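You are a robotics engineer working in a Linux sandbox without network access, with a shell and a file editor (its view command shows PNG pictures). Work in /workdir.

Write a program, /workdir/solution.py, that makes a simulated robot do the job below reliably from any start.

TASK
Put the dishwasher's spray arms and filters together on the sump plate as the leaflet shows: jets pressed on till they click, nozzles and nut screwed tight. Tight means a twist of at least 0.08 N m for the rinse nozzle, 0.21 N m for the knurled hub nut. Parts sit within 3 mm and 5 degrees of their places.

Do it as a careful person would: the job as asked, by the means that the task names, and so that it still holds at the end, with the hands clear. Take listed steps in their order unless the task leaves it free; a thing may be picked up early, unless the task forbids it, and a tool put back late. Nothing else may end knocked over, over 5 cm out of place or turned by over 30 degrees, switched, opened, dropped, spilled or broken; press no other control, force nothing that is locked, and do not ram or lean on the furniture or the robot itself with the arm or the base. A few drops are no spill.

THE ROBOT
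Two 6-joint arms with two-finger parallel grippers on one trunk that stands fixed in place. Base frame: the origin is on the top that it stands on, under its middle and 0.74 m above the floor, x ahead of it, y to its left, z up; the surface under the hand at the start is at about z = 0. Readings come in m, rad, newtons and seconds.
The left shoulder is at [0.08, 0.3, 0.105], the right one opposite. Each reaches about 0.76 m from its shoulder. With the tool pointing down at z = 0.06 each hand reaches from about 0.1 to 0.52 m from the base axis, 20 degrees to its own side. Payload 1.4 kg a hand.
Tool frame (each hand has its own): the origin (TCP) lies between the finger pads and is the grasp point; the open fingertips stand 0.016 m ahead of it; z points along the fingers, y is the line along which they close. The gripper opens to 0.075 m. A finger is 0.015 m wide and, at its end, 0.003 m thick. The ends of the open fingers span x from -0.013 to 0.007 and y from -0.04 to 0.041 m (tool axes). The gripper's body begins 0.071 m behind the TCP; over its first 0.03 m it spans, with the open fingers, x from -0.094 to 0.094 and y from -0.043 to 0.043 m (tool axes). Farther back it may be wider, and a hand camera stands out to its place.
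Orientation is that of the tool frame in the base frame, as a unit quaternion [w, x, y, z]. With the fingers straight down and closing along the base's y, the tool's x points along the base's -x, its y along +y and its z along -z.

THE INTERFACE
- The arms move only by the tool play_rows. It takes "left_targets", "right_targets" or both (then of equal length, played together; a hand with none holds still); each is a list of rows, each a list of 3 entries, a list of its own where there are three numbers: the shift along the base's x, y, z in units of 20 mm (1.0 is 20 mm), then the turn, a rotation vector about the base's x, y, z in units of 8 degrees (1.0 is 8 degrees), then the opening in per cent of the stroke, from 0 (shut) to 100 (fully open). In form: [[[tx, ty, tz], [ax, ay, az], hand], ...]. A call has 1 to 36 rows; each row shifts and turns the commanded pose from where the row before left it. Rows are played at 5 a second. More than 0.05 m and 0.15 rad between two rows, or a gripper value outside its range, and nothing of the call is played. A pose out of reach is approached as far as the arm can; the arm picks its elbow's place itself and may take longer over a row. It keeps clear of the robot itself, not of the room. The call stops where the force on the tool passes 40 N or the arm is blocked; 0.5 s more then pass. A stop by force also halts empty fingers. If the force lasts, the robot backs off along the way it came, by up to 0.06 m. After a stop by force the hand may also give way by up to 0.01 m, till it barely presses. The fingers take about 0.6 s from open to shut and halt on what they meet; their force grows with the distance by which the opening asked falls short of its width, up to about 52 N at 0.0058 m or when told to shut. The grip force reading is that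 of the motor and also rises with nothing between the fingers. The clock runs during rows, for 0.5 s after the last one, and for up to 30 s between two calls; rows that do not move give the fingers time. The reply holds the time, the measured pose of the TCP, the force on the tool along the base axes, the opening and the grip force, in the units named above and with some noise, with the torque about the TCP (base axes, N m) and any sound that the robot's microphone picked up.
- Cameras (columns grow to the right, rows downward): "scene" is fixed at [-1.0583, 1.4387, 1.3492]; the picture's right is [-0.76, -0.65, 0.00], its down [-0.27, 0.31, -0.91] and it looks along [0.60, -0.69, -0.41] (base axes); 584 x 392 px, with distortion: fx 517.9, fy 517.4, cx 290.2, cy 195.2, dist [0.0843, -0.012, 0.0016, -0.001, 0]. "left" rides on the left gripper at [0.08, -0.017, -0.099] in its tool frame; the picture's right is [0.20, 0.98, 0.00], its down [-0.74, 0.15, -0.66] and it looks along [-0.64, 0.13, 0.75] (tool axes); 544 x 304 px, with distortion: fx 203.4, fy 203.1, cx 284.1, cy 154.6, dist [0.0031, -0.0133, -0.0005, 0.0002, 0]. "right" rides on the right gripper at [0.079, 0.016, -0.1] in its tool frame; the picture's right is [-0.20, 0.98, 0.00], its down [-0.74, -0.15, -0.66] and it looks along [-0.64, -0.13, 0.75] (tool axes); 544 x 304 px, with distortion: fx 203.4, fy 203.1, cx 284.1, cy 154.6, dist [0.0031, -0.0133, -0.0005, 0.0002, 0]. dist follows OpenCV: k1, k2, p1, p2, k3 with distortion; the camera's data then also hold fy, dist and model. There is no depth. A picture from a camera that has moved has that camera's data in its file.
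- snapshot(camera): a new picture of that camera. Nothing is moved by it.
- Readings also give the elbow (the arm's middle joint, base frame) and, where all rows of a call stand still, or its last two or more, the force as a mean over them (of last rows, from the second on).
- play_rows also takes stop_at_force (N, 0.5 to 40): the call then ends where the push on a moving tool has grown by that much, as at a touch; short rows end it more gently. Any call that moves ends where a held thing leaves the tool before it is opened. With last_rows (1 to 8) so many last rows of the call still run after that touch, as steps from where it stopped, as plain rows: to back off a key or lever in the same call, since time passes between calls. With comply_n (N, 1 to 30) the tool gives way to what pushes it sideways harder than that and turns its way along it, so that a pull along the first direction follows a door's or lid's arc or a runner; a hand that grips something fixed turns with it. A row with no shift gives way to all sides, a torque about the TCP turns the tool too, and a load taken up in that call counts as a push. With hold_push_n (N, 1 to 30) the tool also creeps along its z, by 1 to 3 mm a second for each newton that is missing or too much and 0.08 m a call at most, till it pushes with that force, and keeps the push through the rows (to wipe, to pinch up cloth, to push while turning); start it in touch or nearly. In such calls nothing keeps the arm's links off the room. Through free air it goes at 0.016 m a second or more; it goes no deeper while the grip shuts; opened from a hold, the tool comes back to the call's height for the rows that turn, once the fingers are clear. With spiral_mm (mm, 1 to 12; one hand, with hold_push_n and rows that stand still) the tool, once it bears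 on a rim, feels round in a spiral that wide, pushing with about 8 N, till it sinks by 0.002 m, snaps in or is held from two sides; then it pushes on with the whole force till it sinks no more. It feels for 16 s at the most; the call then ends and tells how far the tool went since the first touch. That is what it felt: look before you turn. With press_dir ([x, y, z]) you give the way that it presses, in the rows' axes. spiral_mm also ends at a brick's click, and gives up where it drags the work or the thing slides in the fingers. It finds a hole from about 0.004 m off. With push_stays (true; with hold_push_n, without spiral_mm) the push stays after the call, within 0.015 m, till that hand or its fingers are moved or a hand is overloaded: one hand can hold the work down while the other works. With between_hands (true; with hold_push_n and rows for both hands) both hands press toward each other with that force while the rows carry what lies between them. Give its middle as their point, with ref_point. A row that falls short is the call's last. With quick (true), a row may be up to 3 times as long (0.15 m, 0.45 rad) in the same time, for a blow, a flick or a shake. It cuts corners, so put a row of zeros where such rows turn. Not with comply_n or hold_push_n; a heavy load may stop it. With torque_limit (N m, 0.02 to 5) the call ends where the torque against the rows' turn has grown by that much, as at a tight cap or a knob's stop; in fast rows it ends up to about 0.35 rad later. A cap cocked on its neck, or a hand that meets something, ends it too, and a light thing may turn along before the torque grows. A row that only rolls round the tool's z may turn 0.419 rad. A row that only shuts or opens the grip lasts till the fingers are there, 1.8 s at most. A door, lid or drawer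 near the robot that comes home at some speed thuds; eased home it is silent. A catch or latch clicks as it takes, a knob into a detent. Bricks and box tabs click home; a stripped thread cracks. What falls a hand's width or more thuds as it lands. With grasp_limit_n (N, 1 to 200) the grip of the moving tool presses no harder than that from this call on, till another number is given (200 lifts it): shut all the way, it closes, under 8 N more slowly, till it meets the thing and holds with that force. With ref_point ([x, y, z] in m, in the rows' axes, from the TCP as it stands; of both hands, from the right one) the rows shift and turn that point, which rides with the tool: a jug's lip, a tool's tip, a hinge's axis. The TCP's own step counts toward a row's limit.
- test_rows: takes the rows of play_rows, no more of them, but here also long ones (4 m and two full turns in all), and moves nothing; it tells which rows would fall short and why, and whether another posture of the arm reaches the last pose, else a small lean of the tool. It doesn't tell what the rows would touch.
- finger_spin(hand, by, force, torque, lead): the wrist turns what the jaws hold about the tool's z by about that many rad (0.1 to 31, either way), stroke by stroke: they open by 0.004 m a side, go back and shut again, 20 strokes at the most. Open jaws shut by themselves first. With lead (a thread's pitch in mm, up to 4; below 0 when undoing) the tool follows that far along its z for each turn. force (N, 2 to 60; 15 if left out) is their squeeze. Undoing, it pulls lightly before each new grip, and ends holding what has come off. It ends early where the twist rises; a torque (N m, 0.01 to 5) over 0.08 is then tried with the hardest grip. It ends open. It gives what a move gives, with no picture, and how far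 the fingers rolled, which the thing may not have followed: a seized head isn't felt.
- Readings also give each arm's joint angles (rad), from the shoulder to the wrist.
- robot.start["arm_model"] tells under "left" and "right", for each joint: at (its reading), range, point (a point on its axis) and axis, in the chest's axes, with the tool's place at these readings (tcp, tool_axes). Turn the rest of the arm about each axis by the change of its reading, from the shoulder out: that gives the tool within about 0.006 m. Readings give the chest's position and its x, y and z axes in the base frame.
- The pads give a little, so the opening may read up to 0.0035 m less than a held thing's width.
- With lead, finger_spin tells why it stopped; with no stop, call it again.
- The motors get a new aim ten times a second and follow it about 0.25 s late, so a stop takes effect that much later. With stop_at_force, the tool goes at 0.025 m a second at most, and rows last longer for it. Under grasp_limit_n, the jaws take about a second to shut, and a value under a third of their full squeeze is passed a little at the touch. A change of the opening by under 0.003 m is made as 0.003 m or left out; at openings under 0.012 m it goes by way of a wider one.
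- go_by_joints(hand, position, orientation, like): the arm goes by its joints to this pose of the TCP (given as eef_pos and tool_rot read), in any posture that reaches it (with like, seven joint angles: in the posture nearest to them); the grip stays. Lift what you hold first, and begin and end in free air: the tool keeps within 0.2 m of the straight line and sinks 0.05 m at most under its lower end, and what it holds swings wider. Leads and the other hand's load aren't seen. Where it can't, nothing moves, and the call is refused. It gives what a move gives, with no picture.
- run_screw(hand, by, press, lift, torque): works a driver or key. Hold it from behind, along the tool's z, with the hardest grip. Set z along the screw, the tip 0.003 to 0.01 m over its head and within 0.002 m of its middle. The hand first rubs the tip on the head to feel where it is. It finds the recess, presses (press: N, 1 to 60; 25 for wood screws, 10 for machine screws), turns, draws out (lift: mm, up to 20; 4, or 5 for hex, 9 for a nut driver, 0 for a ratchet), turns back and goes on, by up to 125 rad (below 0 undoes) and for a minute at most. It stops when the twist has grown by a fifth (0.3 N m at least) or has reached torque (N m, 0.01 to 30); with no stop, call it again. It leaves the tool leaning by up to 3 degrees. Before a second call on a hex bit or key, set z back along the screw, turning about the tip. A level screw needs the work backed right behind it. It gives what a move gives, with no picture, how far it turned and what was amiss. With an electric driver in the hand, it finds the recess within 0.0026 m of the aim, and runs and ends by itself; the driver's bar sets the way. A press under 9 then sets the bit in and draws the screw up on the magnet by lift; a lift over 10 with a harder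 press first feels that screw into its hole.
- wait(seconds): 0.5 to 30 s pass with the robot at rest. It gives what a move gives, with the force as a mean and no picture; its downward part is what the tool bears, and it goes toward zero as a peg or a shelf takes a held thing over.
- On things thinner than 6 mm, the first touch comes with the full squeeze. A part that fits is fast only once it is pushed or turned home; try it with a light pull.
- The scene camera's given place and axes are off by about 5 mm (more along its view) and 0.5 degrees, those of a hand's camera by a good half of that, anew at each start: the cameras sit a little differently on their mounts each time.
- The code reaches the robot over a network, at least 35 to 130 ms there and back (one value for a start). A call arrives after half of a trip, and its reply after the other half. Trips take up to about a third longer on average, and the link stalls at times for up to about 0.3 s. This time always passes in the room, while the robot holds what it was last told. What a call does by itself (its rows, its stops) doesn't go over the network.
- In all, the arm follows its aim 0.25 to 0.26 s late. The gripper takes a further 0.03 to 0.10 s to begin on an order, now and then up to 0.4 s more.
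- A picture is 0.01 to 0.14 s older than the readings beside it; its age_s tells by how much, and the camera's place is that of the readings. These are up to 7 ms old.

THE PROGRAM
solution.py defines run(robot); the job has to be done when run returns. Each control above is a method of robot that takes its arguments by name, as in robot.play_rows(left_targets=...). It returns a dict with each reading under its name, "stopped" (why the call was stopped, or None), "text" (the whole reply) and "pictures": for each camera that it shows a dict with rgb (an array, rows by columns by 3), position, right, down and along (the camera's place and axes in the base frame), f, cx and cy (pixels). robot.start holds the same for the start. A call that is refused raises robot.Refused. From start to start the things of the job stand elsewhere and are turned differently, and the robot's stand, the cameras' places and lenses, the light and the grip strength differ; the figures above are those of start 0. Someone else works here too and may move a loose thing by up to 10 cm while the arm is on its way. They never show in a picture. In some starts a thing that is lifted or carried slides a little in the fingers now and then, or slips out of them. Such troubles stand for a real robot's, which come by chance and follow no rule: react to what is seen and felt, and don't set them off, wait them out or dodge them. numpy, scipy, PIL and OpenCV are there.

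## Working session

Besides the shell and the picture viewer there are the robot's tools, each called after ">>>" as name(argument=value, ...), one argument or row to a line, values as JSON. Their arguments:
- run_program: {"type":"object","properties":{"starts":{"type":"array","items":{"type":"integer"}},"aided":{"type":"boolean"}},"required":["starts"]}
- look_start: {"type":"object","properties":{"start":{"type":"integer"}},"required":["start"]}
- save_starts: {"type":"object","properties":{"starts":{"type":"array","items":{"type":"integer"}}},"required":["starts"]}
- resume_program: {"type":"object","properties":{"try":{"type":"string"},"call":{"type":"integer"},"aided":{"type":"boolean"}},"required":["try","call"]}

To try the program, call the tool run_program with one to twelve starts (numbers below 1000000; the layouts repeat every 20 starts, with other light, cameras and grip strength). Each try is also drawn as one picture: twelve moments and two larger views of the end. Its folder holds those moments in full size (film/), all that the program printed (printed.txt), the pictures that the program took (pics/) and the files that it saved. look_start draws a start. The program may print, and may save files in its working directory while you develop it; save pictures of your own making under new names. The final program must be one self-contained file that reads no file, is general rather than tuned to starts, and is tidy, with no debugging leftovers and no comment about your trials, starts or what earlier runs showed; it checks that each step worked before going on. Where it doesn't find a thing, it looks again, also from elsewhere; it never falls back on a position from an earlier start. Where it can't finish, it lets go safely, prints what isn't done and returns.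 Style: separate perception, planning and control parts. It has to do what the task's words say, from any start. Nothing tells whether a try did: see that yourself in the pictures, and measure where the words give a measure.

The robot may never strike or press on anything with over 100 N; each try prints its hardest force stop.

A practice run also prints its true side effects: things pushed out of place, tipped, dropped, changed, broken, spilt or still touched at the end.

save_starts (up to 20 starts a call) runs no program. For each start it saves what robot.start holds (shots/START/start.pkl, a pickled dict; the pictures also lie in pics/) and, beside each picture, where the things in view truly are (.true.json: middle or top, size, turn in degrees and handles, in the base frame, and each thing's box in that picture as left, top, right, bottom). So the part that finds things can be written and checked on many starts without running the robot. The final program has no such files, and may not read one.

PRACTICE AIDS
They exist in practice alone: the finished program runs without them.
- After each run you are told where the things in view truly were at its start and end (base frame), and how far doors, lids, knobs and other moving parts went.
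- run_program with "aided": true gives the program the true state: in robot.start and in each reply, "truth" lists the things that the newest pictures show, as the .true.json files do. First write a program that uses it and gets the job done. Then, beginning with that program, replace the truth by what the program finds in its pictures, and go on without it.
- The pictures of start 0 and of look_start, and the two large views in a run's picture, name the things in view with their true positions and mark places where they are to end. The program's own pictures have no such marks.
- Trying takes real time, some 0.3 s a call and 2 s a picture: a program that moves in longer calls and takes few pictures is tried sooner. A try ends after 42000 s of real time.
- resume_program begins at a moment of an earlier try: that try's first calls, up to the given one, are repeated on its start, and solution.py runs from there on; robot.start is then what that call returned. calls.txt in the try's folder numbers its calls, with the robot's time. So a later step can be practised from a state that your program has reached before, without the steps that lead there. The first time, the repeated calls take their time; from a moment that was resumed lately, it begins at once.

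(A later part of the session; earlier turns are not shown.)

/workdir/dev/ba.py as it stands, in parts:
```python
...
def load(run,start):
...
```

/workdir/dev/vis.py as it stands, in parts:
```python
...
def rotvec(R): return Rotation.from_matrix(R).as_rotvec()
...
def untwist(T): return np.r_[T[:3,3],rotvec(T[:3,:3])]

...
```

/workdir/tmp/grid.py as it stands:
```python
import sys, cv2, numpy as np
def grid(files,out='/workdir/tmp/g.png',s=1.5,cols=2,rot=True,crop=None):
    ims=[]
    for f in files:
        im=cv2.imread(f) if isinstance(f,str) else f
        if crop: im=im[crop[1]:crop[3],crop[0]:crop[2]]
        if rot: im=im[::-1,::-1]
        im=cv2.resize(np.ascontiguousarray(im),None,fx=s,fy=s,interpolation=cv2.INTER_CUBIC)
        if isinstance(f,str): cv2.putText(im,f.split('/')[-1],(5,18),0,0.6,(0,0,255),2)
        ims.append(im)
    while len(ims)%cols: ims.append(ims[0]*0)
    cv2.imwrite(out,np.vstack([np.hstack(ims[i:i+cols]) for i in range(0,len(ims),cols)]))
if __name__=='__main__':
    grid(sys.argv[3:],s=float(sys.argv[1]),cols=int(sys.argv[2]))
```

```bash
cd /workdir; cat dev/vis.py dev/models.py
```

```text
import numpy as np, cv2
from scipy.spatial.transform import Rotation

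def rot(v): return cv2.Rodrigues(np.asarray(v,float))[0]
def rotvec(R): return Rotation.from_matrix(R).as_rotvec()
def pose(R=np.eye(3),p=(0,0,0)):
    T=np.eye(4); T[:3,:3]=R; T[:3,3]=p; return T
def flat(x,y,z=0.,yaw=0.): return pose(rot([0,0,yaw]),(x,y,z))
def inv(T): return pose(T[:3,:3].T,-T[:3,:3].T@T[:3,3])
def apply(T,P): return np.asarray(P,float)@T[:3,:3].T+T[:3,3]
def twist(v): return pose(rot(v[3:]),v[:3])
def untwist(T): return np.r_[T[:3,3],rotvec(T[:3,:3])]

def segment(a,b,n):
    a=np.asarray(a,float); b=np.asarray(b,float)
    s=(np.arange(n)[:,None]+.5)/n
    return np.hstack([a+(b-a)*s,np.tile((b-a)/n,(n,1))])
def circle(x,y,z,r,n):
    a=(np.arange(n)+.5)*2*np.pi/n; c,s=np.cos(a),np.sin(a); d=2*np.pi*r/n
    return np.c_[x+r*c,y+r*s,np.full(n,z),-s*d,c*d,np.zeros(n)]

class Round:
    def __init__(s,z0,z1,r0,r1=None,bore=0,at=(0,0),n=32,m=8,show='tbsiv'):
        s.z0,s.z1,s.r0,s.r1,s.bore,s.at,s.n,s.m,s.show=z0,z1,r0,r0 if r1 is None else r1,bore,np.array(at,float),n,m,show
    def edges(s,eye):
        x,y=s.at; out=[]
        if 't' in s.show: out.append(circle(x,y,s.z1,s.r1,s.n))
        if 'b' in s.show: out.append(circle(x,y,s.z0,s.r0,s.n))
        if s.bore and 'i' in s.show: out.append(circle(x,y,s.z1,s.bore,s.n))
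        if s.bore and 'v' in s.show: out.append(circle(x,y,s.z0,s.bore,s.n))
        if 's' in s.show:
            d=eye[:2]-s.at; k=(s.r1-s.r0)/(s.z1-s.z0); c=(s.r0+k*(eye[2]-s.z0))/max(np.hypot(*d),1e-6)
            for sg in (1,-1):
                a=np.arctan2(d[1],d[0])+sg*np.arccos(np.clip(c,-1,1)); u=np.array([np.cos(a),np.sin(a)])
                e=segment(np.r_[s.at+s.r0*u,s.z0],np.r_[s.at+s.r1*u,s.z1],s.m)
                if abs(c)>=1: e[:,3:]=0
                out.append(e)
        return np.vstack(out) if out else np.zeros((0,6))
    def span(s,o,d,r0,r1):
        k=(r1-r0)/(s.z1-s.z0); ox,oy=o[:2]-s.at; rr=r0+k*(o[2]-s.z0); kd=k*d[:,2]
        a=d[:,0]**2+d[:,1]**2-kd**2; b=ox*d[:,0]+oy*d[:,1]-rr*kd; c=ox*ox+oy*oy-rr*rr
        disc=b*b-a*c; q=np.sqrt(np.maximum(disc,0)); a=np.where(np.abs(a)<1e-9,1e-9,a)
        t0,t1=(-b-q)/a,(-b+q)/a
        lo=np.where(a>0,t0,np.where(kd>0,t0,-np.inf)); hi=np.where(a>0,t1,np.where(kd>0,np.inf,t1))
        return np.where(disc>0,lo,np.inf),hi
    def hides(s,o,d,skin=0.25):
        dz=np.where(np.abs(d[:,2])<1e-9,1e-9,d[:,2])
        ta,tb=(s.z0+skin*.2-o[2])/dz,(s.z1-skin*.2-o[2])/dz
        lo,hi=s.span(o,d,s.r0-skin,s.r1-skin)
        lo=np.maximum(np.maximum(lo,np.minimum(ta,tb)),0); hi=np.minimum(np.minimum(hi,np.maximum(ta,tb)),1)
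        hit=hi>lo
        if s.bore:
            a,b=s.span(o,d,s.bore+skin,s.bore+skin); hit&=~((a<=lo)&(b>=hi))
        return hit

class Prism:
    def __init__(s,poly,z0,z1,n=8,m=4,show='tbs'):
        s.poly,s.z0,s.z1,s.show,s.m=np.array(poly,float),z0,z1,show,m
        s.n=np.broadcast_to(n,len(poly))
        e=np.roll(s.poly,-1,0)-s.poly; nr=np.c_[e[:,1],-e[:,0],np.zeros(len(e))]; nr/=np.linalg.norm(nr,axis=1)[:,None]
        s.N=np.vstack([nr,[0,0,1],[0,0,-1]]); s.D=np.r_[(nr[:,:2]*s.poly).sum(1),z1,-z0]
    def edges(s,eye):
        out=[]
        for a,b,n in zip(s.poly,np.roll(s.poly,-1,0),s.n):
            if 't' in s.show and n: out.append(segment([*a,s.z1],[*b,s.z1],n))
            if 'b' in s.show and n: out.append(segment([*a,s.z0],[*b,s.z0],n))
            if 's' in s.show: out.append(segment([*a,s.z0],[*a,s.z1],s.m))
        return np.vstack(out) if out else np.zeros((0,6))
    def hides(s,o,d,skin=0.1):
        den=d@s.N.T; den=np.where(np.abs(den)<1e-9,1e-9,den); t=(s.D-skin-s.N@o)/den
        return np.minimum(np.where(den>0,t,np.inf).min(1),1)>np.maximum(np.where(den<0,t,-np.inf).max(1),0)

class Marks:
    def __init__(s,e): s.e=e
    def edges(s,eye): return s.e
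    def hides(s,o,d): return np.zeros(len(d),bool)

class Picture:
    def __init__(s,d):
        s.rgb=d['rgb']; s.h,s.w=s.rgb.shape[:2]
        s.f=np.array([d['f'],d.get('fy',d['f'])]); s.c=np.array([d['cx'],d['cy']]); s.dist=np.array(d['dist'],float)
        C=np.array([d['right'],d['down'],d['along']]).T
        s.read=pose(Rotation.from_matrix(C).as_matrix(),1e3*np.array(d['position']))
        s.img=cv2.GaussianBlur(s.rgb.astype(np.float32),(0,0),0.5)
    def project(s,P):
        z=np.maximum(P[:,2],1.); x,y=P[:,0]/z,P[:,1]/z; r=x*x+y*y; rr=np.minimum(r,3.)
        k1,k2,p1,p2,k3=s.dist; g=1+rr*(k1+rr*(k2+rr*k3))
        return np.c_[x*g+2*p1*x*y+p2*(r+2*x*x),y*g+p1*(r+2*y*y)+2*p2*x*y]*s.f+s.c
    def rays(s,uv):
        K=np.array([[s.f[0],0,s.c[0]],[0,s.f[1],s.c[1]],[0,0,1]])
        n=cv2.undistortPoints(np.asarray(uv,float).reshape(-1,1,2),K,s.dist)[:,0]
        return np.c_[n,np.ones(len(n))]
    def slopes(s,uv,nrm,reach,step=0.5):
        "colour change along each normal, at offsets -reach..reach"
        t=np.arange(-reach-step,reach+step*1.5,step); tan=nrm[:,::-1]*[1,-1]; acc=0
        for k in (-0.8,0,0.8):
            g=(uv+k*tan)[:,None]+t[None,:,None]*nrm[:,None]
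            acc=acc+cv2.remap(s.img,g.astype(np.float32),None,cv2.INTER_CUBIC,borderMode=cv2.BORDER_REPLICATE)
        return t[1:-1],(acc[:,2:]-acc[:,:-2])/(6*step)
    def nearest_edge(s,uv,nrm,reach):
        t,g=s.slopes(uv,nrm,reach+0.5); m=np.sqrt((g*g).mean(2))
        a,b,c=m[:,:-2],m[:,1:-1],m[:,2:]; t=t[1:-1]
        pk=(b>=a)&(b>c)
        off=t+0.25*(a-c)/np.minimum(a-2*b+c,-1e-6)
        k=np.argmax(np.where(pk,b*np.exp(-0.5*(off/(0.6*reach))**2),0),1); i=np.arange(len(uv))
        return np.where(pk[i,k],off[i,k],0),np.where(pk[i,k],b[i,k],0),g[i,k+1].mean(1)

from scipy.spatial import ConvexHull
class Hull(Prism):
    def __init__(s,pts):
        eq=np.unique(np.round(ConvexHull(pts).equations,5),axis=0); s.N,s.D=eq[:,:3],-eq[:,3]; s.pts=np.array(pts)
    def edges(s,eye): return np.zeros((0,6))

def finger(h,gap,sg):
    "vertices; sg=+1 is the finger on the camera's side"
    top,kink=((24.6,-68),(24.8,-54.8)) if sg>0 else ((22.7,-68),(22.7,-49.5))
    V=np.array([[7,*top],[7,*kink],[7,7.26,-12.7],[7,2.52,14],[7,-.22,14],[-6.3,-.22,14],[-59,2.68,-47],[5,2.5,-47]])
    return (V+[0,gap/2,0])*[1,sg*(1 if h=='right' else -1),1]
def hand_solids(h,gap):
    out=[]
    for sg in (1,-1):
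        V=finger(h,gap,sg); s=sg*(1 if h=='right' else -1)
        mid=V[5]+(V[6]-V[5])*26.7/61; nin=V[4]+(V[7]-V[4])*26.7/61
        out.append(Hull([V[2],V[3],V[4],V[5],V[5]+[0,2.5*s,0],mid,mid+[0,5*s,0],nin]))
        up=V[5]+(V[6]-V[5])*82/61
        out.append(Hull([V[0],V[1],V[2],mid,mid+[0,5*s,0],nin,up,up+[0,20*s,0],V[7]+[1,0,-21]]))
    w=max(54,gap/2+26)
    out.append(Prism([(-80,-w),(7.5,-w),(7.5,w),(-80,w)],-110,-66))
    return out
def finger_marks(h,gap,eye):
    out=[]
    for sg in (1,-1):
        V=finger(h,gap,sg); lines=[(1,2,24),(2,3,10),(3,4,1)]
        if gap>50 or sg<0: lines+=[(4,5,4),(5,6,24)]
        for a,b,n in lines:
            d=(V[b]-V[a])*(0.08 if n>1 else 0); out.append(segment(V[a]+d,V[b]-d*(3 if b==6 else 1),n))
    return Marks(np.vstack(out))
def rounded(a,b,r,k=3):
    P=[]
    for i,(sx,sy) in enumerate(((1,1),(-1,1),(-1,-1),(1,-1))):
        for t in np.linspace(0,np.pi/2,k+1)+i*np.pi/2: P.append((sx*(a-r)+r*np.cos(t),sy*(b-r)+r*np.sin(t)))
    return P
def outline(poly,z,n):
    return np.vstack([segment([*a,z],[*b,z],k) for a,b,k in zip(poly,poly[1:]+poly[:1],n) if k])
from vis import *
G0={
'plate':dict(a=85,b=160,rc=10,hr=12,tr=3,zf=9,sx=-30,sy=68,sR=26,sr=23,sz=22,dr=18,px=56,py=-129,pR=15.5,pr=12.5,pz=30,c0=20,cz0=14,cz=26,bR=14,bz=52,shR=7,shz=122,thR=4.5,thz=138,kx=70,ky=145),
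'tray':dict(a=145,b=105,rc=12,h=10,t=3),
'jet':dict(R=8,h=12,r=3.5,H=17,hole=1.5),
'nozzle':dict(R=9.8,h=11,c=7.5,r=3,H=17),
'bush':dict(R=15,h=12,r=7.5),
'sleeve':dict(R=12.5,h=24,r=7.5),
'collar':dict(R=13.5,h=8,r=4.5),
'nut':dict(R=15.5,h=16,r=4.5),
'pipe':dict(R=12,h=93,r=9),
'cup':dict(R=22.3,h=26,kR=7,k0=32,k1=42),
'wash':dict(R=19,h=18,r=7.5,L=125,w0=15,w1=10,hb=18,s1=50,s2=80,s3=110,sR=4,sh=26),
'rinse':dict(R=14,h=14,r=7.5,L=118,w=7,hb=12,s1=55,s2=108,sR=3,sh=22),
}
class P(dict):
    __getattr__=dict.__getitem__
def build(kind,g):
    g=P(g)
    if kind=='plate':
        n=[1,1,1,40,1,1,1,70]*2
        S=[Prism(rounded(g.a,g.b,g.rc),0,g.zf,n=n,show='b'),Marks(outline(rounded(g.a,g.b,g.rc),g.hr,n)),Marks(outline(rounded(g.a-g.tr,g.b-g.tr,g.rc-g.tr),g.hr,n))]
        for s in (1,-1):
            S+=[Round(g.zf,g.sz,g.sR,bore=g.sr,at=(g.sx,s*g.sy),n=48,m=4),Marks(circle(g.sx,s*g.sy,g.zf+.3,g.dr,40))]
        S+=[Round(g.zf,g.pz,g.pR,bore=g.pr,at=(g.px,g.py),n=32,m=6)]
        S+=[Round(g.zf,g.cz0,g.c0,show='bs',m=2),Round(g.cz0,g.cz,g.c0,g.bR,show='s',m=4),Round(g.cz,g.bz,g.bR,show='ts'),Round(g.bz,g.shz,g.shR,m=30,n=20),Round(g.shz,g.thz,g.thR,n=16,show='ts')]
        S+=[Marks(circle(x,y,g.zf+.5,3,8)) for x in (g.kx,-g.kx) for y in (g.ky,-g.ky)]
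        return S
    if kind=='tray':
        n=[1,1,1,50,1,1,1,40]*2
        return [Marks(outline(rounded(g.a,g.b,g.rc),g.h,n)),Prism(rounded(g.a,g.b,g.rc),0,3.9,n=n,show='b')]
    if kind=='jet': return [Round(0,g.h,g.R,n=28,m=6),Round(g.h,g.H,g.R,g.r,show='ts',n=12,m=3),Marks(circle(0,0,g.H,g.hole,6))]
    if kind=='nozzle':
        a=np.arange(6)*np.pi/3
        return [Prism(np.c_[np.cos(a),np.sin(a)]*g.R,0,g.h,n=5),Round(g.h,g.H,g.c,g.r,n=14,m=3)]
    if kind in('bush','sleeve','collar','nut'): return [Round(0,g.h,g.R,bore=g.r,n=40,m=6)]
    if kind=='pipe': return [Round(0,g.h,g.R,bore=g.r,n=30,m=30,show='tbsi')]
    if kind=='cup': return [Round(0,g.h,g.R,bore=g.R-.8,n=48,show='tbs'),Round(g.k0,g.k1,g.kR,n=20,m=4)]
    if kind=='wash':
        S=[Round(0,g.h,g.R,bore=g.r,n=40,m=4)]
        for s in (1,-1):
            S+=[Prism(np.array([(11,-g.w0),(g.L,-g.w1),(g.L,g.w1),(11,g.w0)])*s,0,g.hb,n=[40,8,40,0],show='tb')]
            S+=[Round(g.hb,g.sh,g.sR,at=(s*x,0),n=14,m=3) for x in (g.s1,g.s2,g.s3)]
        return S
    if kind=='rinse':
        S=[Round(0,g.h,g.R,bore=g.r,n=36,m=4)]
        for s in (1,-1):
            S+=[Prism(np.array([(12,-g.w),(g.L,-g.w),(g.L,g.w),(12,g.w)])*s,0,g.hb,n=[40,6,40,0],show='tb')]
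            S+=[Round(g.hb,g.sh,g.sR,at=(s*x,0),n=12,m=4) for x in (g.s1,g.s2)]
        return S
NAMES={'sump plate':'plate','filter cup':'cup','overflow pipe':'pipe','bearing bush':'bush','wash arm':'wash','spacer sleeve':'sleeve','rinse arm':'rinse','top collar':'collar','knurled hub nut':'nut','wash jet':'jet','rinse nozzle':'nozzle'}
```

```bash
cd /workdir; cat dev/ba.py tmp/b1.py tmp/f3.py; cat solution.py
```

```text
import sys; sys.path.insert(0,'/workdir/dev'); sys.path.insert(0,'/workdir/tmp')
from models import *; import pickle, copy
from grid import grid
np.set_printoptions(suppress=True,linewidth=200,precision=2)
def tool_read(r,h):
    q=r[h+'_tool_rot']; return pose(Rotation.from_quat([q[1],q[2],q[3],q[0]]).as_matrix(),1e3*np.array(r[h+'_eef_pos']))
class V: pass
def load(run,start):
    log=pickle.load(open(f'/workdir/runs/{run}/log.pkl','rb')); _,X=pickle.load(open('/workdir/tmp/fingfit.pkl','rb')); out=[]; r0=log[0][2]
    M={}
    for h in ('left','right'):
        m=inv(tool_read(r0,h))@Picture(r0['pictures'][h]).read; x=X[(start,h)]; M[h]=(m,pose(rot(x[3:])@m[:3,:3],m[:3,3]+x[:3]-[0,0,2]))
    for i,(n,k,r) in enumerate(log):
        if 'left_eef_pos' in r: r0=r
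        if n=='snapshot' and k['camera']!='scene':
            v=V(); v.run=run; v.i=i; v.h=h=k['camera']; v.pic=Picture(r['pictures'][h]); v.gap=r0[h+'_finger_gap']*1e3; v.mread,v.mount=M[h]; v.r=r0
            v.T=v.pic.read@inv(v.mread)@v.mount; v.hand=hand_solids(h,v.gap); v.start=log[0][2]
            t=[x for x in r.get('truth',[]) if x['name']=='sump plate']; v.plate=t[0]['centre'] if t else None
            out.append(v)
    return out,log[0][2]['truth']
def visible(v,things,j,solids):
    k,T=things[j]; eye=apply(inv(T),v.T[:3,3]); e=np.vstack([s.edges(eye) for s in solids[k]])
    C=inv(v.T)@T; P=apply(C,e[:,:3]); uv=v.pic.project(P); t=v.pic.project(P+e[:,3:]@C[:3,:3].T*.1)-uv; L=np.linalg.norm(t,axis=1)*10
    ok=(P[:,2]>20)&(uv[:,0]>4)&(uv[:,1]>4)&(uv[:,0]<v.pic.w-5)&(uv[:,1]<v.pic.h-5)&(L>.05)&(np.hypot(P[:,0],P[:,1])<1.6*P[:,2])
    W=apply(T,e[:,:3])
    for k2,T2,S in [(k2,T2,solids[k2]) for k2,T2 in things]+[(None,v.T@inv(v.mount),v.hand)]:
        if not ok.any(): break
        Ti=inv(T2); o=apply(Ti,v.T[:3,3]); ix=np.flatnonzero(ok); d=apply(Ti,W[ix])-o
        if k2 not in (None,'plate','tray','wash','rinse'):
            c=np.array([0,0,20])-o
            if np.linalg.norm(np.cross(d/np.linalg.norm(d,axis=1)[:,None],c),axis=1).min()>(80 if k2=='pipe' else 35): continue
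        hid=np.zeros(len(ix),bool)
        for s in S: hid|=s.hides(o,d) if k2 else s.hides(o,d,-1.5)
        ok[ix[hid]]=False
    return ok,e,P,uv,t[:,::-1]*[1,-1]/np.maximum(L/10,1e-9)[:,None],L
def overlay(v,things,solids,s=3):
    im=cv2.resize(v.pic.rgb[:,:,::-1],None,fx=s,fy=s,interpolation=cv2.INTER_CUBIC)
    for j in range(len(things)):
        ok,e,P,uv,n,L=visible(v,things,j,solids)
        for p in uv[ok]: cv2.circle(im,tuple(np.round(((p+.5)*s-.5)*16).astype(int)),14,(0,0,255),-1,cv2.LINE_AA,4)
    return im
def things_of(truth):
    th=[]
    for t in truth:
        k=NAMES[t['name']]; c=np.array(t['centre'])*1e3
        if k=='nozzle': continue
        th.append((k,flat(c[0],c[1],0 if k=='plate' else 4,np.radians(t['yaw']+(90 if k=='plate' else 0)))))
    th+=[('nozzle',flat(x,y,4,0)) for x in (245,300) for y in (-342,-402)]
    th+=[('tray',flat(345,300)),('tray',flat(345,-335))]
    return th

def pose_jac(pic,P,n):
    "d(normal offset)/d(twist applied to camera-frame points)"
    uv=pic.project(P); g=np.stack([((pic.project(P+np.eye(3)[i]*.01)-uv)*n).sum(1)/.01 for i in range(3)],1)
    return g,np.c_[g,np.cross(P,g)]
def step(scenes,G,reach,freeG=True,Gp=None,skip=(),fixed=()):
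    solids={k:build(k,g) for k,g in G.items()}
    gk=[(k,p) for k in G for p in G[k] if freeG and (k,p) not in fixed]; gi={x:i for i,x in enumerate(gk)}; pert={}
    for k,p in gk: pert[k,p]=build(k,{**G[k],p:G[k][p]+.01})
    N=len(gk)
    for sc in scenes:
        sc.i0=N; N+=3*len(sc.things)
        for v in sc.views: v.i0=N; N+=6
    H=np.zeros((N,N)); b=np.zeros(N); stat={}
    for sc in scenes:
        for v in sc.views:
            v.n=0; v.H=np.zeros((6,6))
            for j,(k,T) in enumerate(sc.things):
                if k in skip: continue
                ok,e,P,uv,n,L=visible(v,sc.things,j,solids)
                if ok.sum()<5: continue
                P,uv,n,L=P[ok],uv[ok],n[ok],L[ok]; off,st,sg=v.pic.nearest_edge(uv,n,reach)
                w=np.minimum(L,3)/3*np.minimum(st/12,1)**2/(1+(off/(reach*.25))**2)**2/0.4**2*np.minimum(1,(250/P[:,2])**2)*(.3 if k=='tray' else 1)
                stat.setdefault(k,[]).extend(off[st>8]); v.n+=w.sum()*.16
                g,Jp=pose_jac(v.pic,P,n); C=inv(v.T)@T; gb=g@C[:3,:3]; X=e[ok,:3]
                J=[-Jp,gb[:,:2],np.cross(X,gb)[:,2:]]; ix=list(range(v.i0,v.i0+6))+list(range(sc.i0+3*j,sc.i0+3*j+3))
                v.H+=Jp.T@(Jp*w[:,None])
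                if freeG:
                    eye=apply(inv(T),v.T[:3,3])
                    for p in G[k]:
                        if (k,p) in gi:
                            e2=np.vstack([s.edges(eye) for s in pert[k,p]])[ok]; J.append((((e2[:,:3]-X)*gb).sum(1)/.01)[:,None]); ix.append(gi[k,p])
                J=np.hstack(J); H[np.ix_(ix,ix)]+=J.T@(J*w[:,None]); b[ix]+=J.T@(w*off)
            d=untwist(inv(v.T0)@v.T); w=np.r_[[1/8**2]*3,[1/.05**2]*3]; s=slice(v.i0,v.i0+6); H[s,s]+=np.diag(w); b[s]-=w*d
        for j,(k,T) in enumerate(sc.things):
            d=untwist(inv(sc.things0[j][1])@T)[[0,1,5]]; w=1/np.array([20,20,.05] if k=='tray' else [.2,.2,.3 if k=='nozzle' else .005])**2
            s=slice(sc.i0+3*j,sc.i0+3*j+3); H[s,s]+=np.diag(w); b[s]-=w*d
    for (k,p),i in gi.items(): H[i,i]+=1/3**2; b[i]-=(G[k][p]-(Gp or G0)[k][p])/3**2
    dx=np.linalg.solve(H,b)*1.3
    for (k,p),i in gi.items(): G[k][p]+=dx[i]
    for sc in scenes:
        for v in sc.views: v.T=v.T@twist(dx[v.i0:v.i0+6])
        for j,(k,T) in enumerate(sc.things):
            d=dx[sc.i0+3*j:sc.i0+3*j+3]; sc.things[j]=(k,T@flat(d[0],d[1],0,d[2]))
    return {k:round(float(np.median(np.abs(x))*1.48),2) for k,x in stat.items() if x}
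def coarse(v,things,solids,kinds,R=16):
    P=[];N=[];W=[]
    for j,(k,T) in enumerate(things):
        if k in kinds:
            ok,e,p,uv,n,L=visible(v,things,j,solids); P.append(p[ok]); N.append(n[ok]); W.append(np.minimum(L[ok],3))
    P=np.vstack(P);N=np.vstack(N);W=np.concatenate(W)
    if len(P)<20: return
    g=cv2.GaussianBlur(v.pic.img,(0,0),1.); gx,gy=cv2.Sobel(g,-1,1,0)/8,cv2.Sobel(g,-1,0,1)/8
    def score(d):
        uv=v.pic.project(apply(inv(twist(d)),P)).astype(np.float32)[None]
        a=cv2.remap(gx,uv,None,1)[0]*N[:,:1]+cv2.remap(gy,uv,None,1)[0]*N[:,1:]
        return (W*np.sqrt(np.sqrt((a*a).mean(1)))).sum()
    best=max((np.r_[0,0,0,a,b,c] for a in np.arange(-R,R+1,2)/203 for b in np.arange(-R,R+1,2)/203 for c in (-.02,0,.02)),key=score)
    v.T=v.T@twist(best)
def show(G):
    for k,g in G.items(): print(k,' '.join(f'{p}={x:.2f}' for p,x in g.items()))
import sys; sys.path.insert(0,'dev')
from ba import *
G=copy.deepcopy(G0)
G['plate'].update(py=-134,px=57,hr=11,zf=8,sz=19,pz=26,kx=73,ky=146); G['wash'].update(s1=48,s2=80,s3=112,w0=15,w1=11); G['tray'].update(b=115); G['rinse'].update(h=14,hb=13)
sc=V(); views,truth=load('006_start3',3); sc.things=things_of(truth); sc.things[-2:]=[('tray',flat(345,293)),('tray',flat(345,-335))]
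sc.things0=list(sc.things); sc.views=[v for v in views if v.gap>70]
solids={k:build(k,g) for k,g in G.items()}
for v in sc.views:
    v.T0=v.T.copy(); coarse(v,sc.things,solids,set(G)-{'tray'},8)
Gp=copy.deepcopy(G)
for reach in (5,5,5,4,4,4,3,3,3,2,2,2): r=step([sc],G,reach,Gp=Gp)
print(r); show(G)
for k,T in sc.things[-6:]: print(k,untwist(T))
pickle.dump((sc,G),open('tmp/sc3.pkl','wb'))
solids={k:build(k,g) for k,g in G.items()}
grid([overlay(sc.views[i],sc.things,solids) for i in (0,8,14,12,18,20)],s=0.55,cols=2)
import sys; sys.path.insert(0,'dev'); sys.path.insert(0,'tmp')
from vis import *; import pickle
from grid import grid
np.set_printoptions(suppress=True,linewidth=200,precision=2)
data=pickle.load(open('tmp/fing.pkl','rb'))
# initial vertices: back-project clicks of start 3 right with a guess of the mount error
ref=data[45]; M=ref[4].copy(); M[:3,3]+=[-2,-2.3,0]
def ray(X,Y): return M[:3,:3]@ref[2].rays([[499.5-X/4,303.5-Y/4]])[0]
def on(X,Y,sg,ax,val):
    d=ray(X,Y); o=M[:3,3]-[0,sg*37.5,0]; return o+d*(val-o[ax])/d[ax]
A=[on(78,299,1,0,6),on(140,382,1,0,6),on(510,642,1,0,6),on(597,743,1,0,6),on(612,738,1,1,0),on(611,680,1,1,0),on(490,115,1,1,0),on(337,272,1,1,0)]
B=[on(1440,148,-1,0,6),on(1372,285,-1,0,6),on(1165,528,-1,0,6),on(1087,657,-1,0,6),on(1070,658,-1,1,0),on(1050,608,-1,1,0),on(1016,183,-1,1,0),on(1281,162,-1,1,0)]

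def build(p):
    xf,yh,zh,yl,zl,yt,yi,xt,xb,yb,yn,yh2,zh2,yc,yc2,xn=p; o=[]
    for sg,a,b,c in ((1,yh,zh,yc),(-1,yh2,zh2,yc2)):
        o.append(np.array([[xf,c,-66],[xf,a,b],[xf,yl,zl],[xf,yt,16],[xf,yi,16],[xt,yi,16],[xb,yb,-45],[xn,yn,-45]])*[1,sg,1])
    return np.array(o)
V=np.array([7,24.5,-54,7,-13,2.5,.3,-5,-45,.3,.3,23,-50,24.3,24.5,7.])

LINES=[(0,1,6),(1,2,24),(2,3,8),(3,4,1),(4,5,4),(5,6,24),(7,4,24)]
def pts(V,gap,h='right'):
    V=build(V); out=[]; mi=np.array([1,1 if h=='right' else -1,1])
    for f,sg in enumerate((1,-1)):
        W=(V[f]+[0,sg*gap/2,0])*mi
        for a,b,n in LINES: 
            d=W[b]-W[a]; m=0.08 if n>1 else 0
            out.append(segment(W[a]+m*d,W[b]-m*d,n))
    return np.vstack(out)
lid=np.concatenate([[f*10+i]*n for f in (0,1) for i,(a,b,n) in enumerate(LINES)])
keys=sorted({d[0] for d in data}); X={k:np.zeros(6) for k in keys}; 
def cam(d,x): return inv(pose(rot(x[3:])@d[4][:3,:3],d[4][:3,3]+x[:3]))
def geo(d,x,V):
    e=pts(V,d[3],d[1]); T=cam(d,x); uv=d[2].project(apply(T,e[:,:3])); t=d[2].project(apply(T,e[:,:3]+e[:,3:]*.1))-uv
    t/=np.linalg.norm(t,axis=1)[:,None]; return uv,t[:,::-1]*[1,-1]
def valid(d,x):
    ey=(d[4][1,3]+x[1])*(1 if d[1]=='right' else -1); v=np.ones(len(lid),bool)
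    for f,sg in enumerate((1,-1)):
        seen=sg*(sg*d[3]/2-ey)>2
        v[(lid==f*10+4)|(lid==f*10+5)]=seen and d[3]>10; v[lid==f*10+6]=(not seen) and d[3]>10 and sg*(sg*d[3]/2-ey)<-0.5
    return v
# coarse search
for d in data[:40]:
    g=cv2.GaussianBlur(np.log(d[2].rgb.mean(2).astype(np.float32)+20),(0,0),1.2); gx,gy=cv2.Sobel(g,-1,1,0),cv2.Sobel(g,-1,0,1); best=(-1,)
    for dx in np.arange(-7,7.1,1):
      for dy in np.arange(-7,7.1,1):
        for dz in np.arange(-6,6.1,2):
            x=np.r_[dx,dy,dz,0,0,0]
            if (dx,dy,dz)==(-7,-7,-6): e=pts(V,75,d[1])[valid(d,x*0)]; _,n=geo(d,x*0,V); n=n[valid(d,x*0)]; P=apply(cam(d,x*0),e[:,:3])
            uv=np.round(d[2].project(P-d[4][:3,:3].T@x[:3])).astype(int); uv[:,1]=uv[:,1].clip(0,303)
            sc=np.abs(gx[uv[:,1],uv[:,0]]*n[:,0]+gy[uv[:,1],uv[:,0]]*n[:,1]).mean()
            if sc>best[0]: best=(sc,x)
    X[d[0]]=best[1]
V0=V.copy(); free=np.ones(V.shape,bool)
for it,reach in enumerate([4,4,4,3,3,3,2,2,2,1.5,1.5,1.5]):
    nv=free.sum(); N=nv+6*len(keys); H=np.zeros((N,N)); b=np.zeros(N); rr=[]
    for d in data:
        x=X[d[0]]; uv,n=geo(d,x,V); off,st,_=d[2].nearest_edge(uv,n,reach)
        w=valid(d,x)*np.minimum(st/12,1)**2/(1+(off/(reach*.3))**2)/0.3**2; rr+=list(off[(st>8)&valid(d,x)])
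        J=[]
        for i in np.argwhere(free):
            W=V.copy(); W[tuple(i)]+=.01; J.append(((geo(d,x,W)[0]-uv)*n).sum(1)/.01)
        for i in range(6):
            y=x.copy(); y[i]+=1e-4; J.append(((geo(d,y,V)[0]-uv)*n).sum(1)/1e-4)
        J=np.array(J).T; k=keys.index(d[0]); ix=np.r_[:nv,nv+6*k:nv+6*k+6]
        H[np.ix_(ix,ix)]+=J.T@(J*w[:,None]); b[ix]+=J.T@(w*off)
    pr=np.r_[np.full(nv,1/8**2),np.tile([1/2.**2]*3+[1/.005**2]*3,len(keys))]; cur=np.r_[(V-V0)[free],np.concatenate([X[k] for k in keys])]
    dx=np.linalg.solve(H+np.diag(pr),b-pr*cur); V[free]+=dx[:nv]
    for i,k in enumerate(keys): X[k]=X[k]+dx[nv+6*i:nv+6*i+6]
    it==11 and print(it,np.median(np.abs(rr))*1.48)
print(V); XX=np.array([X[k] for k in keys]); XX[:,3:]*=57.3
for j in (0,1): print(XX[j::2].mean(0),XX[j::2].std(0))
print(X[(1,'left')],X[(1,'right')],X[(3,'left')],X[(3,'right')])
pickle.dump((V,X),open('tmp/fingfit.pkl','wb'))

ims=[]
for d in (data[0],data[3],data[42],data[43],data[47],data[48]):
    im=cv2.resize(d[2].rgb[:,:,::-1],None,fx=3,fy=3,interpolation=cv2.INTER_CUBIC); uv,n=geo(d,X[d[0]],V)
    for p,v in zip(uv,valid(d,X[d[0]])): cv2.circle(im,tuple(np.round((p*3+1)*16).astype(int)),20,(0,255,0) if v else (0,0,255),-1,cv2.LINE_AA,4)
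    ims.append(im[330:830,420:1400] if d[3]>70 else im[330:830,420:1400])
grid(ims,s=0.9,cols=2)
import sys; sys.path.insert(0,'/workdir/dev')
from dlib import *
def run(robot):
    rec=Rec(robot); L=Arm(rec,'left'); R=Arm(rec,'right')
    def go(A,p,pitch,roll=0,snap=True):
        if A.jmove(p,ori(A.head(p),pitch,roll),hold=2):
            if snap: A.snap()
    try:
        # fingers at several gaps
        for A,sg in ((L,1),(R,-1)):
            go(A,[0.27,0.32*sg,0.09],-10,0,False)
            for g in (100,66,33,15,0):
                A.grip(g); A.line(A.cp); A.snap(); A.show('gap')
            A.grip(100)
        # each hand seen by the other
        go(L,[0.22,0.12,0.17],10,0,False); 
        R.jmove([0.22,-0.12,0.10],ori(90,20),hold=2); R.snap()
        for roll in (-40,50,100):
            go(L,[0.22,0.12,0.15],5,roll,False); R.snap()
        R.jmove([0.26,-0.2,0.15],ori(30,10),hold=2)
        go(L,[0.3,0.25,0.15],10,0,False)
        A=R
        go(R,[0.33,-0.3,0.15],5)
        go(R,[0.28,-0.37,0.06],20)
        go(R,[0.33,-0.37,0.06],30)
        go(R,[0.35,-0.37,0.05],0)
        go(R,[0.39,-0.33,0.07],25)
        go(R,[0.40,-0.33,0.13],10,0,False)
        go(R,[0.46,-0.39,0.14],20)
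        go(R,[0.36,-0.26,0.12],0,0,False)
        go(R,[0.38,-0.26,0.06],0,0)
        go(R,[0.30,-0.26,0.06],20,0)
        go(R,[0.34,-0.27,0.10],0,-80)
        go(R,[0.33,-0.2,0.15],10)
        go(R,[0.30,0.,0.19],15,0)
        go(R,[0.24,-0.10,0.17],15,0)
        go(R,[0.24,-0.10,0.10],15,0)
        go(R,[0.24,-0.10,0.06],30,0)
        go(R,[0.28,-0.12,0.06],0,0)
        go(R,[0.385,-0.14,0.07],0,0)
        go(R,[0.385,-0.14,0.07],25,0)
        go(R,[0.33,-0.15,0.19],20,0)
        go(R,[0.33,-0.02,0.18],15,0)
        go(R,[0.33,-0.02,0.18],35,0)
        go(R,[0.33,-0.3,0.19],15,0,False)
        # wash tray seen by left
        go(L,[0.33,0.3,0.15],5)
        go(L,[0.30,0.34,0.06],20)
        go(L,[0.40,0.36,0.06],10)
        go(L,[0.46,0.345,0.08],15)
        go(L,[0.38,0.23,0.08],20)
        go(L,[0.35,0.24,0.09],0,80)
        go(L,[0.33,0.3,0.15],5,0,False)
    finally: rec.save()
```

```bash
cd /workdir; cat shots/3/pics/000_right.true.json | head -c 3000; echo; ls shots/3 shots/3/pics; cat tmp/grid.py tmp/zoom.py; python3 - <<'E'
import pickle
s=pickle.load(open('shots/3/start.pkl','rb'))
print(s.keys()); print(s['text']); print(s['arm_model']['right'])
E
```

```text
{"time_s": 0.0, "things": [{"name": "sump plate", "centre": [0.332, -0.01, 0.07], "size": [0.32, 0.17, 0.139], "yaw": -90.0, "tilt": 0, "foot_top_z": [0.0, 0.139], "box": [404, -66, 604, 91]}, {"name": "filter cup", "centre": [0.45, 0.345, 0.025], "size": [0.045, 0.045, 0.042], "yaw": -90.0, "tilt": 0, "foot_top_z": [0.004, 0.046]}, {"name": "filter cup", "centre": [0.445, -0.335, 0.025], "size": [0.045, 0.045, 0.042], "yaw": -90.0, "tilt": 0, "foot_top_z": [0.004, 0.046], "box": [238, 110, 279, 155]}, {"name": "overflow pipe", "centre": [0.445, -0.402, 0.051], "size": [0.024, 0.024, 0.093], "yaw": -90.0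, "tilt": 0, "foot_top_z": [0.004, 0.097], "box": [168, 129, 218, 202]}, {"name": "bearing bush", "centre": [0.388, 0.368, 0.01], "size": [0.032, 0.03, 0.012], "yaw": -90.0, "tilt": 0, "foot_top_z": [0.004, 0.016]}, {"name": "wash arm", "centre": [0.35, 0.228, 0.017], "size": [0.25, 0.038, 0.026], "yaw": 0.0, "tilt": 0, "foot_top_z": [0.004, 0.03]}, {"name": "spacer sleeve", "centre": [0.386, 0.289, 0.016], "size": [0.026, 0.025, 0.024], "yaw": 28.0, "tilt": 0, "foot_top_z": [0.004, 0.028]}, {"name": "rinse arm", "centre": [0.35, -0.265, 0.015], "size": [0.236, 0.029, 0.022], "yaw": 0.0, "tilt": 0, "foot_top_z": [0.004, 0.026], "box": [288, -68, 328, 138]}, {"name": "top collar", "centre": [0.36, -0.342, 0.008], "size": [0.028, 0.027, 0.008], "yaw": -90.0, "tilt": 0, "foot_top_z": [0.004, 0.012], "box": [212, 37, 244, 71]}, {"name": "knurled hub nut", "centre": [0.36, -0.404, 0.012], "size": [0.032, 0.03, 0.016], "yaw": -90.0, "tilt": 0, "foot_top_z": [0.004, 0.02], "box": [145, 51, 185, 89]}, {"name": "wash jet", "centre": [0.242, 0.37, 0.013], "size": [0.016, 0.016, 0.017], "yaw": -90.0, "tilt": 0, "foot_top_z": [0.004, 0.021]}, {"name": "wash jet", "centre": [0.242, 0.315, 0.013], "size": [0.016, 0.016, 0.017], "yaw": -90.0, "tilt": 0, "foot_top_z": [0.004, 0.021]}, {"name": "wash jet", "centre": [0.288, 0.37, 0.013], "size": [0.016, 0.016, 0.017], "yaw": -90.0, "tilt": 0, "foot_top_z": [0.004, 0.021]}, {"name": "wash jet", "centre": [0.288, 0.315, 0.013], "size": [0.016, 0.016, 0.017], "yaw": -90.0, "tilt": 0, "foot_top_z": [0.004, 0.021]}, {"name": "wash jet", "centre": [0.334, 0.37, 0.013], "size": [0.016, 0.016, 0.017], "yaw": -90.0, "tilt": 0, "foot_top_z": [0.004, 0.021]}, {"name": "wash jet", "centre": [0.334, 0.315, 0.013], "size": [0.016, 0.016, 0.017], "yaw":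 -90.0, "tilt": 0, "foot_top_z": [0.004, 0.021]}]}
shots/3:
pics
start.pkl

shots/3/pics:
000_left.json
000_left.png
000_left.true.json
000_right.json
000_right.png
000_right.true.json
000_scene.json
000_scene.png
000_scene.true.json
import sys, cv2, numpy as np
def grid(files,out='/workdir/tmp/g.png',s=1.5,cols=2,rot=True,crop=None):
    ims=[]
    for f in files:
        im=cv2.imread(f) if isinstance(f,str) else f
        if crop: im=im[crop[1]:crop[3],crop[0]:crop[2]]
        if rot: im=im[::-1,::-1]
        im=cv2.resize(np.ascontiguousarray(im),None,fx=s,fy=s,interpolation=cv2.INTER_CUBIC)
        if isinstance(f,str): cv2.putText(im,f.split('/')[-1],(5,18),0,0.6,(0,0,255),2)
        ims.append(im)
    while len(ims)%cols: ims.append(ims[0]*0)
    cv2.imwrite(out,np.vstack([np.hstack(ims[i:i+cols]) for i in range(0,len(ims),cols)]))
if __name__=='__main__':
    grid(sys.argv[3:],s=float(sys.argv[1]),cols=int(sys.argv[2]))
import cv2, numpy as np
def zoom(im,box,s,gamma=1.0,step=20):
    "box in raw pixel coords; output is turned by 180 deg with raw-coordinate ticks"
    if isinstance(im,str): im=cv2.imread(im)
    x0,y0,x1,y1=box
    c=(255*(im[y0:y1,x0:x1]/255.)**gamma).astype(np.uint8)
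    c=cv2.resize(np.ascontiguousarray(c[::-1,::-1]),None,fx=s,fy=s,interpolation=cv2.INTER_CUBIC)
    for x in range((x0//step+1)*step,x1,step):
        X=int((x1-1-x+0.5)*s); cv2.putText(c,str(x),(X-12,12),0,0.4,(0,0,255),1)
        for y in range((y0//step+1)*step,y1,step):
            Y=int((y1-1-y+0.5)*s); cv2.circle(c,(X,Y),1,(0,0,255),-1); cv2.putText(c,str(y),(0,Y+4),0,0.4,(0,0,255),1)
    return c
dict_keys(['stopped', 'text', 't', 'left_eef_pos', 'left_tool_rot', 'left_wrist_force', 'left_torque', 'left_finger_gap', 'left_gripper_force', 'left_joint angles', 'left_elbow', 'right_eef_pos', 'right_tool_rot', 'right_wrist_force', 'right_torque', 'right_finger_gap', 'right_gripper_force', 'right_joint angles', 'right_elbow', 'chest position', 'chest axes', 'pictures', 'arm_model'])
t: 0.0
left_eef_pos: [0.3961, 0.2961, 0.1153]
left_tool_rot: [-0.009, -0.001, 1.0, -0.003]
left_wrist_force: [-0.3, 0.6, -0.5]
left_torque: [-0.03, -0.03, -0.01]
left_finger_gap: 0.0749
left_gripper_force: 0.0
left_joint angles: [0.009, 0.442, 0.0, 1.326, 1.393, 1.566, 0.009]
left_elbow: [0.1931, 0.2991, 0.3438]
right_eef_pos: [0.3972, -0.2958, 0.1209]
right_tool_rot: [-0.014, 0.0, 1.0, 0.003]
right_wrist_force: [-0.9, -0.4, -0.1]
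right_torque: [0.04, -0.01, 0.0]
right_finger_gap: 0.0749
right_gripper_force: 0.0
right_joint angles: [0.009, 0.456, 0.0, 1.285, 1.429, 1.566, 0.009]
right_elbow: [0.196, -0.2988, 0.342]
chest position: [0.0, -0.0001, 0.1052]
chest axes: [[1.0, 0.0, 0.0], [0.0, 1.0, 0.0], [0.0, 0.0, 1.0]]
{'at': [0.00838, 0.45571, 0.0, 1.28404, 1.4289, 1.56521, 0.00873], 'range': [[-2.58309, 3.01942], [-1.53589, 2.05949], [0.0, 0.0], [0.03491, 3.05433], [-1.53589, 1.53589], [0.03491, 3.10669], [-2.05949, 2.05949]], 'point': [[0.06, -0.3, -0.0409], [0.08, -0.2998, 0.0], [0.08, -0.2998, 0.0], [0.1962, -0.2988, 0.2371], [0.4478, -0.2967, 0.2551], [0.4852, -0.2964, 0.18], [0.4448, -0.2965, 0.1458]], 'axis': [[0.0, 0.0, 1.0], [-0.0085, 1.0, 0.0], [0.0, 0.0, 0.0], [-0.0085, 1.0, 0.0], [-0.0085, 1.0, 0.0], [-0.9996, -0.0085, 0.027], [-0.0271, 0.0054, -0.9996]], 'slides': [False, False, False, False, False, False, False], 'tcp': [0.3973, -0.2958, 0.016], 'tool_axes': [[-0.9996, 0.0003, 0.0271], [0.0004, 1.0, 0.0053], [-0.0271, 0.0054, -0.9996]]}
```

```bash
cd /workdir; cat > tmp/b2.py <<'E'
import sys; sys.path.insert(0,'dev')
from ba import *
sc,G=pickle.load(open('tmp/sc3.pkl','rb'))
for v in sc.views:
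    Tr=v.T0@inv(v.mount); Tt=v.T@inv(v.mount)
    d=np.r_[Tt[:3,3]-Tr[:3,3],np.degrees(rotvec(Tt[:3,:3]@Tr[:3,:3].T))]
    dl=untwist(inv(Tr)@Tt); dl[3:]*=57.3
    print(v.h[0],v.i,int(v.n),Tr[:3,3].round(),'base',d,'tool',dl,np.array(v.r[v.h+'_joint angles'])[[0,1,3,4,5,6]])
E
python3 tmp/b2.py
```

```text
l 4 424 [270. 316.  88.] base [ 1.7   0.15 -2.05  1.46 -1.58  1.48] tool [-2.05 -0.01  1.7  -1.01 -1.71 -1.69] [-0.08  0.12  1.9   1.31  1.57  0.01]
r 21 443 [ 269. -318.   90.] base [ 2.18  1.48 -2.91  0.93 -1.29  0.22] tool [-2.52  1.67  2.49 -0.99 -1.2  -0.4 ] [-0.09  0.11  1.9   1.32  1.57  0.01]
r 37 388 [ 217. -122.  101.] base [ 1.81 -0.61 -2.42 -0.02 -0.05  0.36] tool [ 1.38 -1.82  2.07 -0.08  0.02 -0.35] [ 0.8  -0.24  2.12  1.01  1.33 -0.73]
r 39 388 [ 217. -122.  101.] base [ 1.86 -0.64 -2.31 -0.03 -0.04  0.36] tool [ 1.37 -1.87  1.96 -0.09  0.03 -0.36] [ 0.8  -0.24  2.12  1.01  1.33 -0.73]
r 41 385 [ 217. -122.  101.] base [ 1.79 -0.64 -2.51 -0.01 -0.06  0.36] tool [ 1.43 -1.8   2.15 -0.07  0.01 -0.36] [ 0.8  -0.24  2.12  1.    1.33 -0.73]
r 43 386 [ 217. -122.  101.] base [ 1.76 -0.66 -2.46 -0.02 -0.07  0.37] tool [ 1.44 -1.78  2.09 -0.06  0.02 -0.37] [ 0.8  -0.24  2.12  1.    1.33 -0.73]
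r 47 323 [ 329. -300.  150.] base [-0.38 -0.01 -2.05  1.16 -1.47  0.17] tool [ 0.56  0.    2.01 -1.16 -1.48 -0.06] [ 0.    0.07  1.64  1.34  1.57 -0.01]
r 49 365 [ 281. -373.   62.] base [ 1.62  1.39 -2.17  0.79 -1.08  0.71] tool [-0.32  1.82  2.42 -1.26 -0.79 -0.3 ] [-0.32 -0.28  2.31  0.76  1.57 -0.01]
r 51 341 [ 332. -371.   63.] base [ 0.37  0.54 -1.23  0.63 -1.05  0.62] tool [ 0.43  0.62  1.17 -1.06 -0.86 -0.1 ] [-0.25 -0.25  2.33  0.53  1.57 -0.  ]
r 53 310 [ 348. -371.   50.] base [ 0.6   0.1  -1.62  1.02 -1.35  0.1 ] tool [-0.55  0.24  1.62 -1.32 -1.06 -0.1 ] [-0.24  0.29  1.79  1.06  1.57 -0.  ]
r 55 233 [ 390. -330.   71.] base [-0.28 -0.4  -1.27  0.4  -1.14  0.44] tool [ 0.75 -0.43  1.06 -0.64 -1.1  -0.19] [-0.09  0.03  2.03  0.66  1.57  0.  ]
r 58 83 [ 457. -390.  142.] base [ 1.01 -0.4  -0.75  1.46 -0.47  1.4 ] tool [-0.75 -0.17  1.07 -1.91 -0.13 -0.79] [-0.22  0.37  1.31  1.1   1.57  0.  ]
r 61 428 [ 380. -259.   64.] base [ 0.52  0.56 -1.    0.67 -0.69  0.35] tool [-0.57  0.49  1.01 -0.58 -0.76 -0.34] [ 0.13  0.37  1.62  1.13  1.57 -0.  ]
r 63 528 [ 299. -259.   60.] base [ 0.81 -0.8  -2.11  0.4  -0.62  0.61] tool [ 0.09 -0.92  2.21 -0.48 -0.68 -0.47] [ 0.17 -0.23  2.29  0.74  1.57  0.  ]
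r 65 326 [ 336. -270.  100.] base [ 0.73  1.41 -1.97  0.54 -0.67 -0.01] tool [-1.45 -0.62  1.98  0.63 -0.59  0.01] [ 0.25  0.07  1.85  1.22  1.57 -1.24]
r 67 605 [ 328. -199.  144.] base [ 0.29  0.25 -1.23  0.38 -0.36  0.28] tool [-0.16  0.13  1.27 -0.28 -0.47 -0.24] [0.36 0.07 1.66 1.25 1.57 0.  ]
r 69 288 [295.  -4. 190.] base [-0.76  1.95 -1.52 -0.68 -0.62  0.58] tool [-0.61  1.81  1.75  0.73  0.15 -0.8 ] [0.9  0.39 1.09 1.4  1.57 0.  ]
r 71 341 [241. -99. 169.] base [-1.85  1.23 -2.33 -0.01 -0.72  0.58] tool [ 0.91  2.19  2.17  0.37 -0.47 -0.7 ] [ 0.84 -0.06  1.7   1.25  1.57 -0.  ]
r 73 469 [ 238. -101.   99.] base [-0.1   0.3  -2.64 -0.47 -0.04  0.35] tool [ 0.52  0.27  2.6   0.25  0.32 -0.42] [ 0.84 -0.08  2.    0.97  1.57 -0.  ]
r 75 334 [ 238. -100.   59.] base [-0.02 -1.4  -3.57 -0.44 -0.27  0.41] tool [ 2.69 -0.93  2.57  0.23  0.15 -0.6 ] [ 0.84 -0.29  2.38  0.53  1.57  0.01]
r 77 475 [ 278. -120.   60.] base [ 0.77  0.37 -1.65 -0.14  0.13  0.27] tool [-0.82 -0.21  1.65  0.02  0.19 -0.27] [ 0.69  0.23  1.83  1.08  1.57 -0.01]
r 79 354 [ 385. -141.   71.] base [ 0.32 -0.19 -1.08  0.25 -0.46  0.13] tool [-0.2  -0.3   1.08 -0.02 -0.53 -0.13] [ 0.46  0.53  1.37  1.24  1.58 -0.  ]
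r 81 282 [ 385. -141.   69.] base [-0.67 -0.87 -1.5  -0.13 -0.36  0.57] tool [ 1.52 -0.49  0.96  0.02 -0.27 -0.64] [0.45 0.14 1.91 0.66 1.57 0.  ]
r 83 534 [ 328. -150.  187.] base [ 0.05  0.45 -1.44  0.07 -0.4   0.37] tool [ 0.24  0.36  1.44 -0.   -0.39 -0.4 ] [ 0.51  0.01  1.56  1.23  1.57 -0.  ]
r 85 390 [328. -19. 180.] base [-0.28  0.66 -2.1  -0.44 -0.22  0.32] tool [ 0.3   0.66  2.1   0.37  0.17 -0.43] [0.81 0.42 1.09 1.37 1.57 0.01]
r 87 407 [328. -19. 177.] base [ 1.13  0.96 -4.45 -0.48 -0.3   0.77] tool [ 1.31 -0.15  4.5   0.02  0.14 -0.94] [0.81 0.07 1.61 0.85 1.57 0.01]
l 90 390 [330. 300. 151.] base [-0.8   0.64 -0.24  0.61 -1.28  1.7 ] tool [ 0.82  0.64  0.16 -0.77 -1.28 -1.64] [ 0.    0.08  1.63  1.34  1.57 -0.  ]
l 92 420 [302. 340.  60.] base [-0.2  -0.36  0.57  0.57 -1.1   1.97] tool [ 0.05 -0.32 -0.63 -1.03 -1.17 -1.72] [-0.16 -0.23  2.28  0.74  1.57  0.  ]
l 94 276 [398. 359.  61.] base [-0.2  -0.1   0.63  0.75 -0.96  1.9 ] tool [ 0.09 -0.06 -0.65 -0.91 -1.08 -1.76] [-0.17  0.29  1.72  0.94  1.57  0.  ]
l 96 116 [457. 344.  83.] base [-0.82  0.97  1.03  0.49 -1.04  2.  ] tool [ 0.41  1.05 -1.18 -0.88 -1.09 -1.83] [-0.11  0.42  1.47  0.98  1.57  0.  ]
l 98 431 [379. 229.  81.] base [-0.51  0.65  0.37  0.23 -1.12  2.02] tool [ 0.47  0.52 -0.56 -1.11 -1.05 -1.75] [0.22 0.08 1.92 0.81 1.57 0.  ]
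l 100 349 [349. 240.  90.] base [-0.93  1.28  0.49  1.02 -1.54  1.98] tool [ 1.26 -0.96 -0.49 -1.52  1.06 -1.98] [ 0.34  0.14  1.82  1.19  1.57 -1.25]
```

View /workdir/start0/pics/000_scene.png

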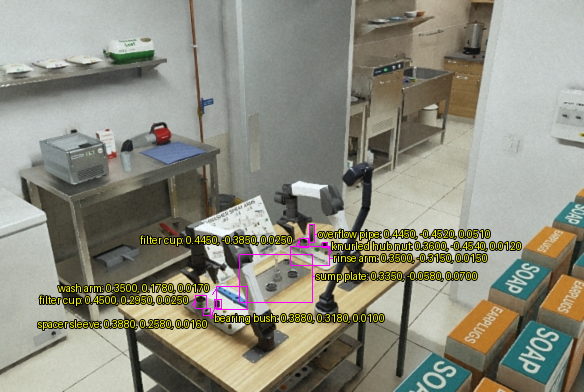

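```bash
cd /workdir; ls start0 start0/pics pics runs/004_start1 runs/004_start1/pics; cat runs/004_start1/calls.txt | head -50
```

```text
pics:

runs/004_start1:
calls.txt
film
film.png
log.pkl
pics
printed.txt
solution.py

runs/004_start1/pics:
000_left.json
000_left.png
000_right.json
000_right.png
000_scene.json
000_scene.png
055_left.json
055_left.png
057_left.json
057_left.png
059_left.json
059_left.png
064_right.json
064_right.png
067_right.json
067_right.png
069_right.json
069_right.png

start0:
pics

start0/pics:
000_left.json
000_left.png
000_right.json
000_right.png
000_scene.json
000_scene.png
1 1.0 s play_rows
2 1.9 s play_rows
3 2.9 s play_rows
4 3.7 s play_rows
5 4.5 s play_rows
6 5.3 s play_rows
7 6.1 s play_rows
8 7.0 s play_rows
9 7.8 s play_rows
10 8.6 s play_rows
11 9.3 s play_rows
12 10.2 s play_rows
13 11.0 s play_rows
14 11.8 s play_rows
15 12.6 s play_rows
16 13.4 s play_rows
17 14.2 s play_rows
18 14.9 s play_rows
19 15.7 s play_rows
20 16.5 s play_rows
21 17.3 s play_rows
22 18.1 s play_rows
23 18.9 s play_rows
24 19.7 s play_rows
25 20.4 s play_rows
26 21.2 s play_rows
27 22.0 s play_rows
28 22.8 s play_rows
29 23.6 s play_rows
30 24.4 s play_rows
31 25.2 s play_rows
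32 25.9 s play_rows
33 26.7 s play_rows
34 27.5 s play_rows
35 28.3 s play_rows
36 29.1 s play_rows
37 29.9 s play_rows
38 30.7 s play_rows
39 31.5 s play_rows
40 32.2 s play_rows
41 33.0 s play_rows
42 33.8 s play_rows
43 34.6 s play_rows
44 35.4 s play_rows
45 36.2 s play_rows
46 37.8 s play_rows
47 40.2 s play_rows
48 40.3 s snapshot
49 41.7 s play_rows
50 41.8 s snapshot
```

```bash
cd /workdir; python3 tmp/grid.py 2 2 runs/004_start1/pics/055_left.png runs/004_start1/pics/057_left.png runs/004_start1/pics/067_right.png runs/004_start1/pics/069_right.png
```

```text
(no output)
```

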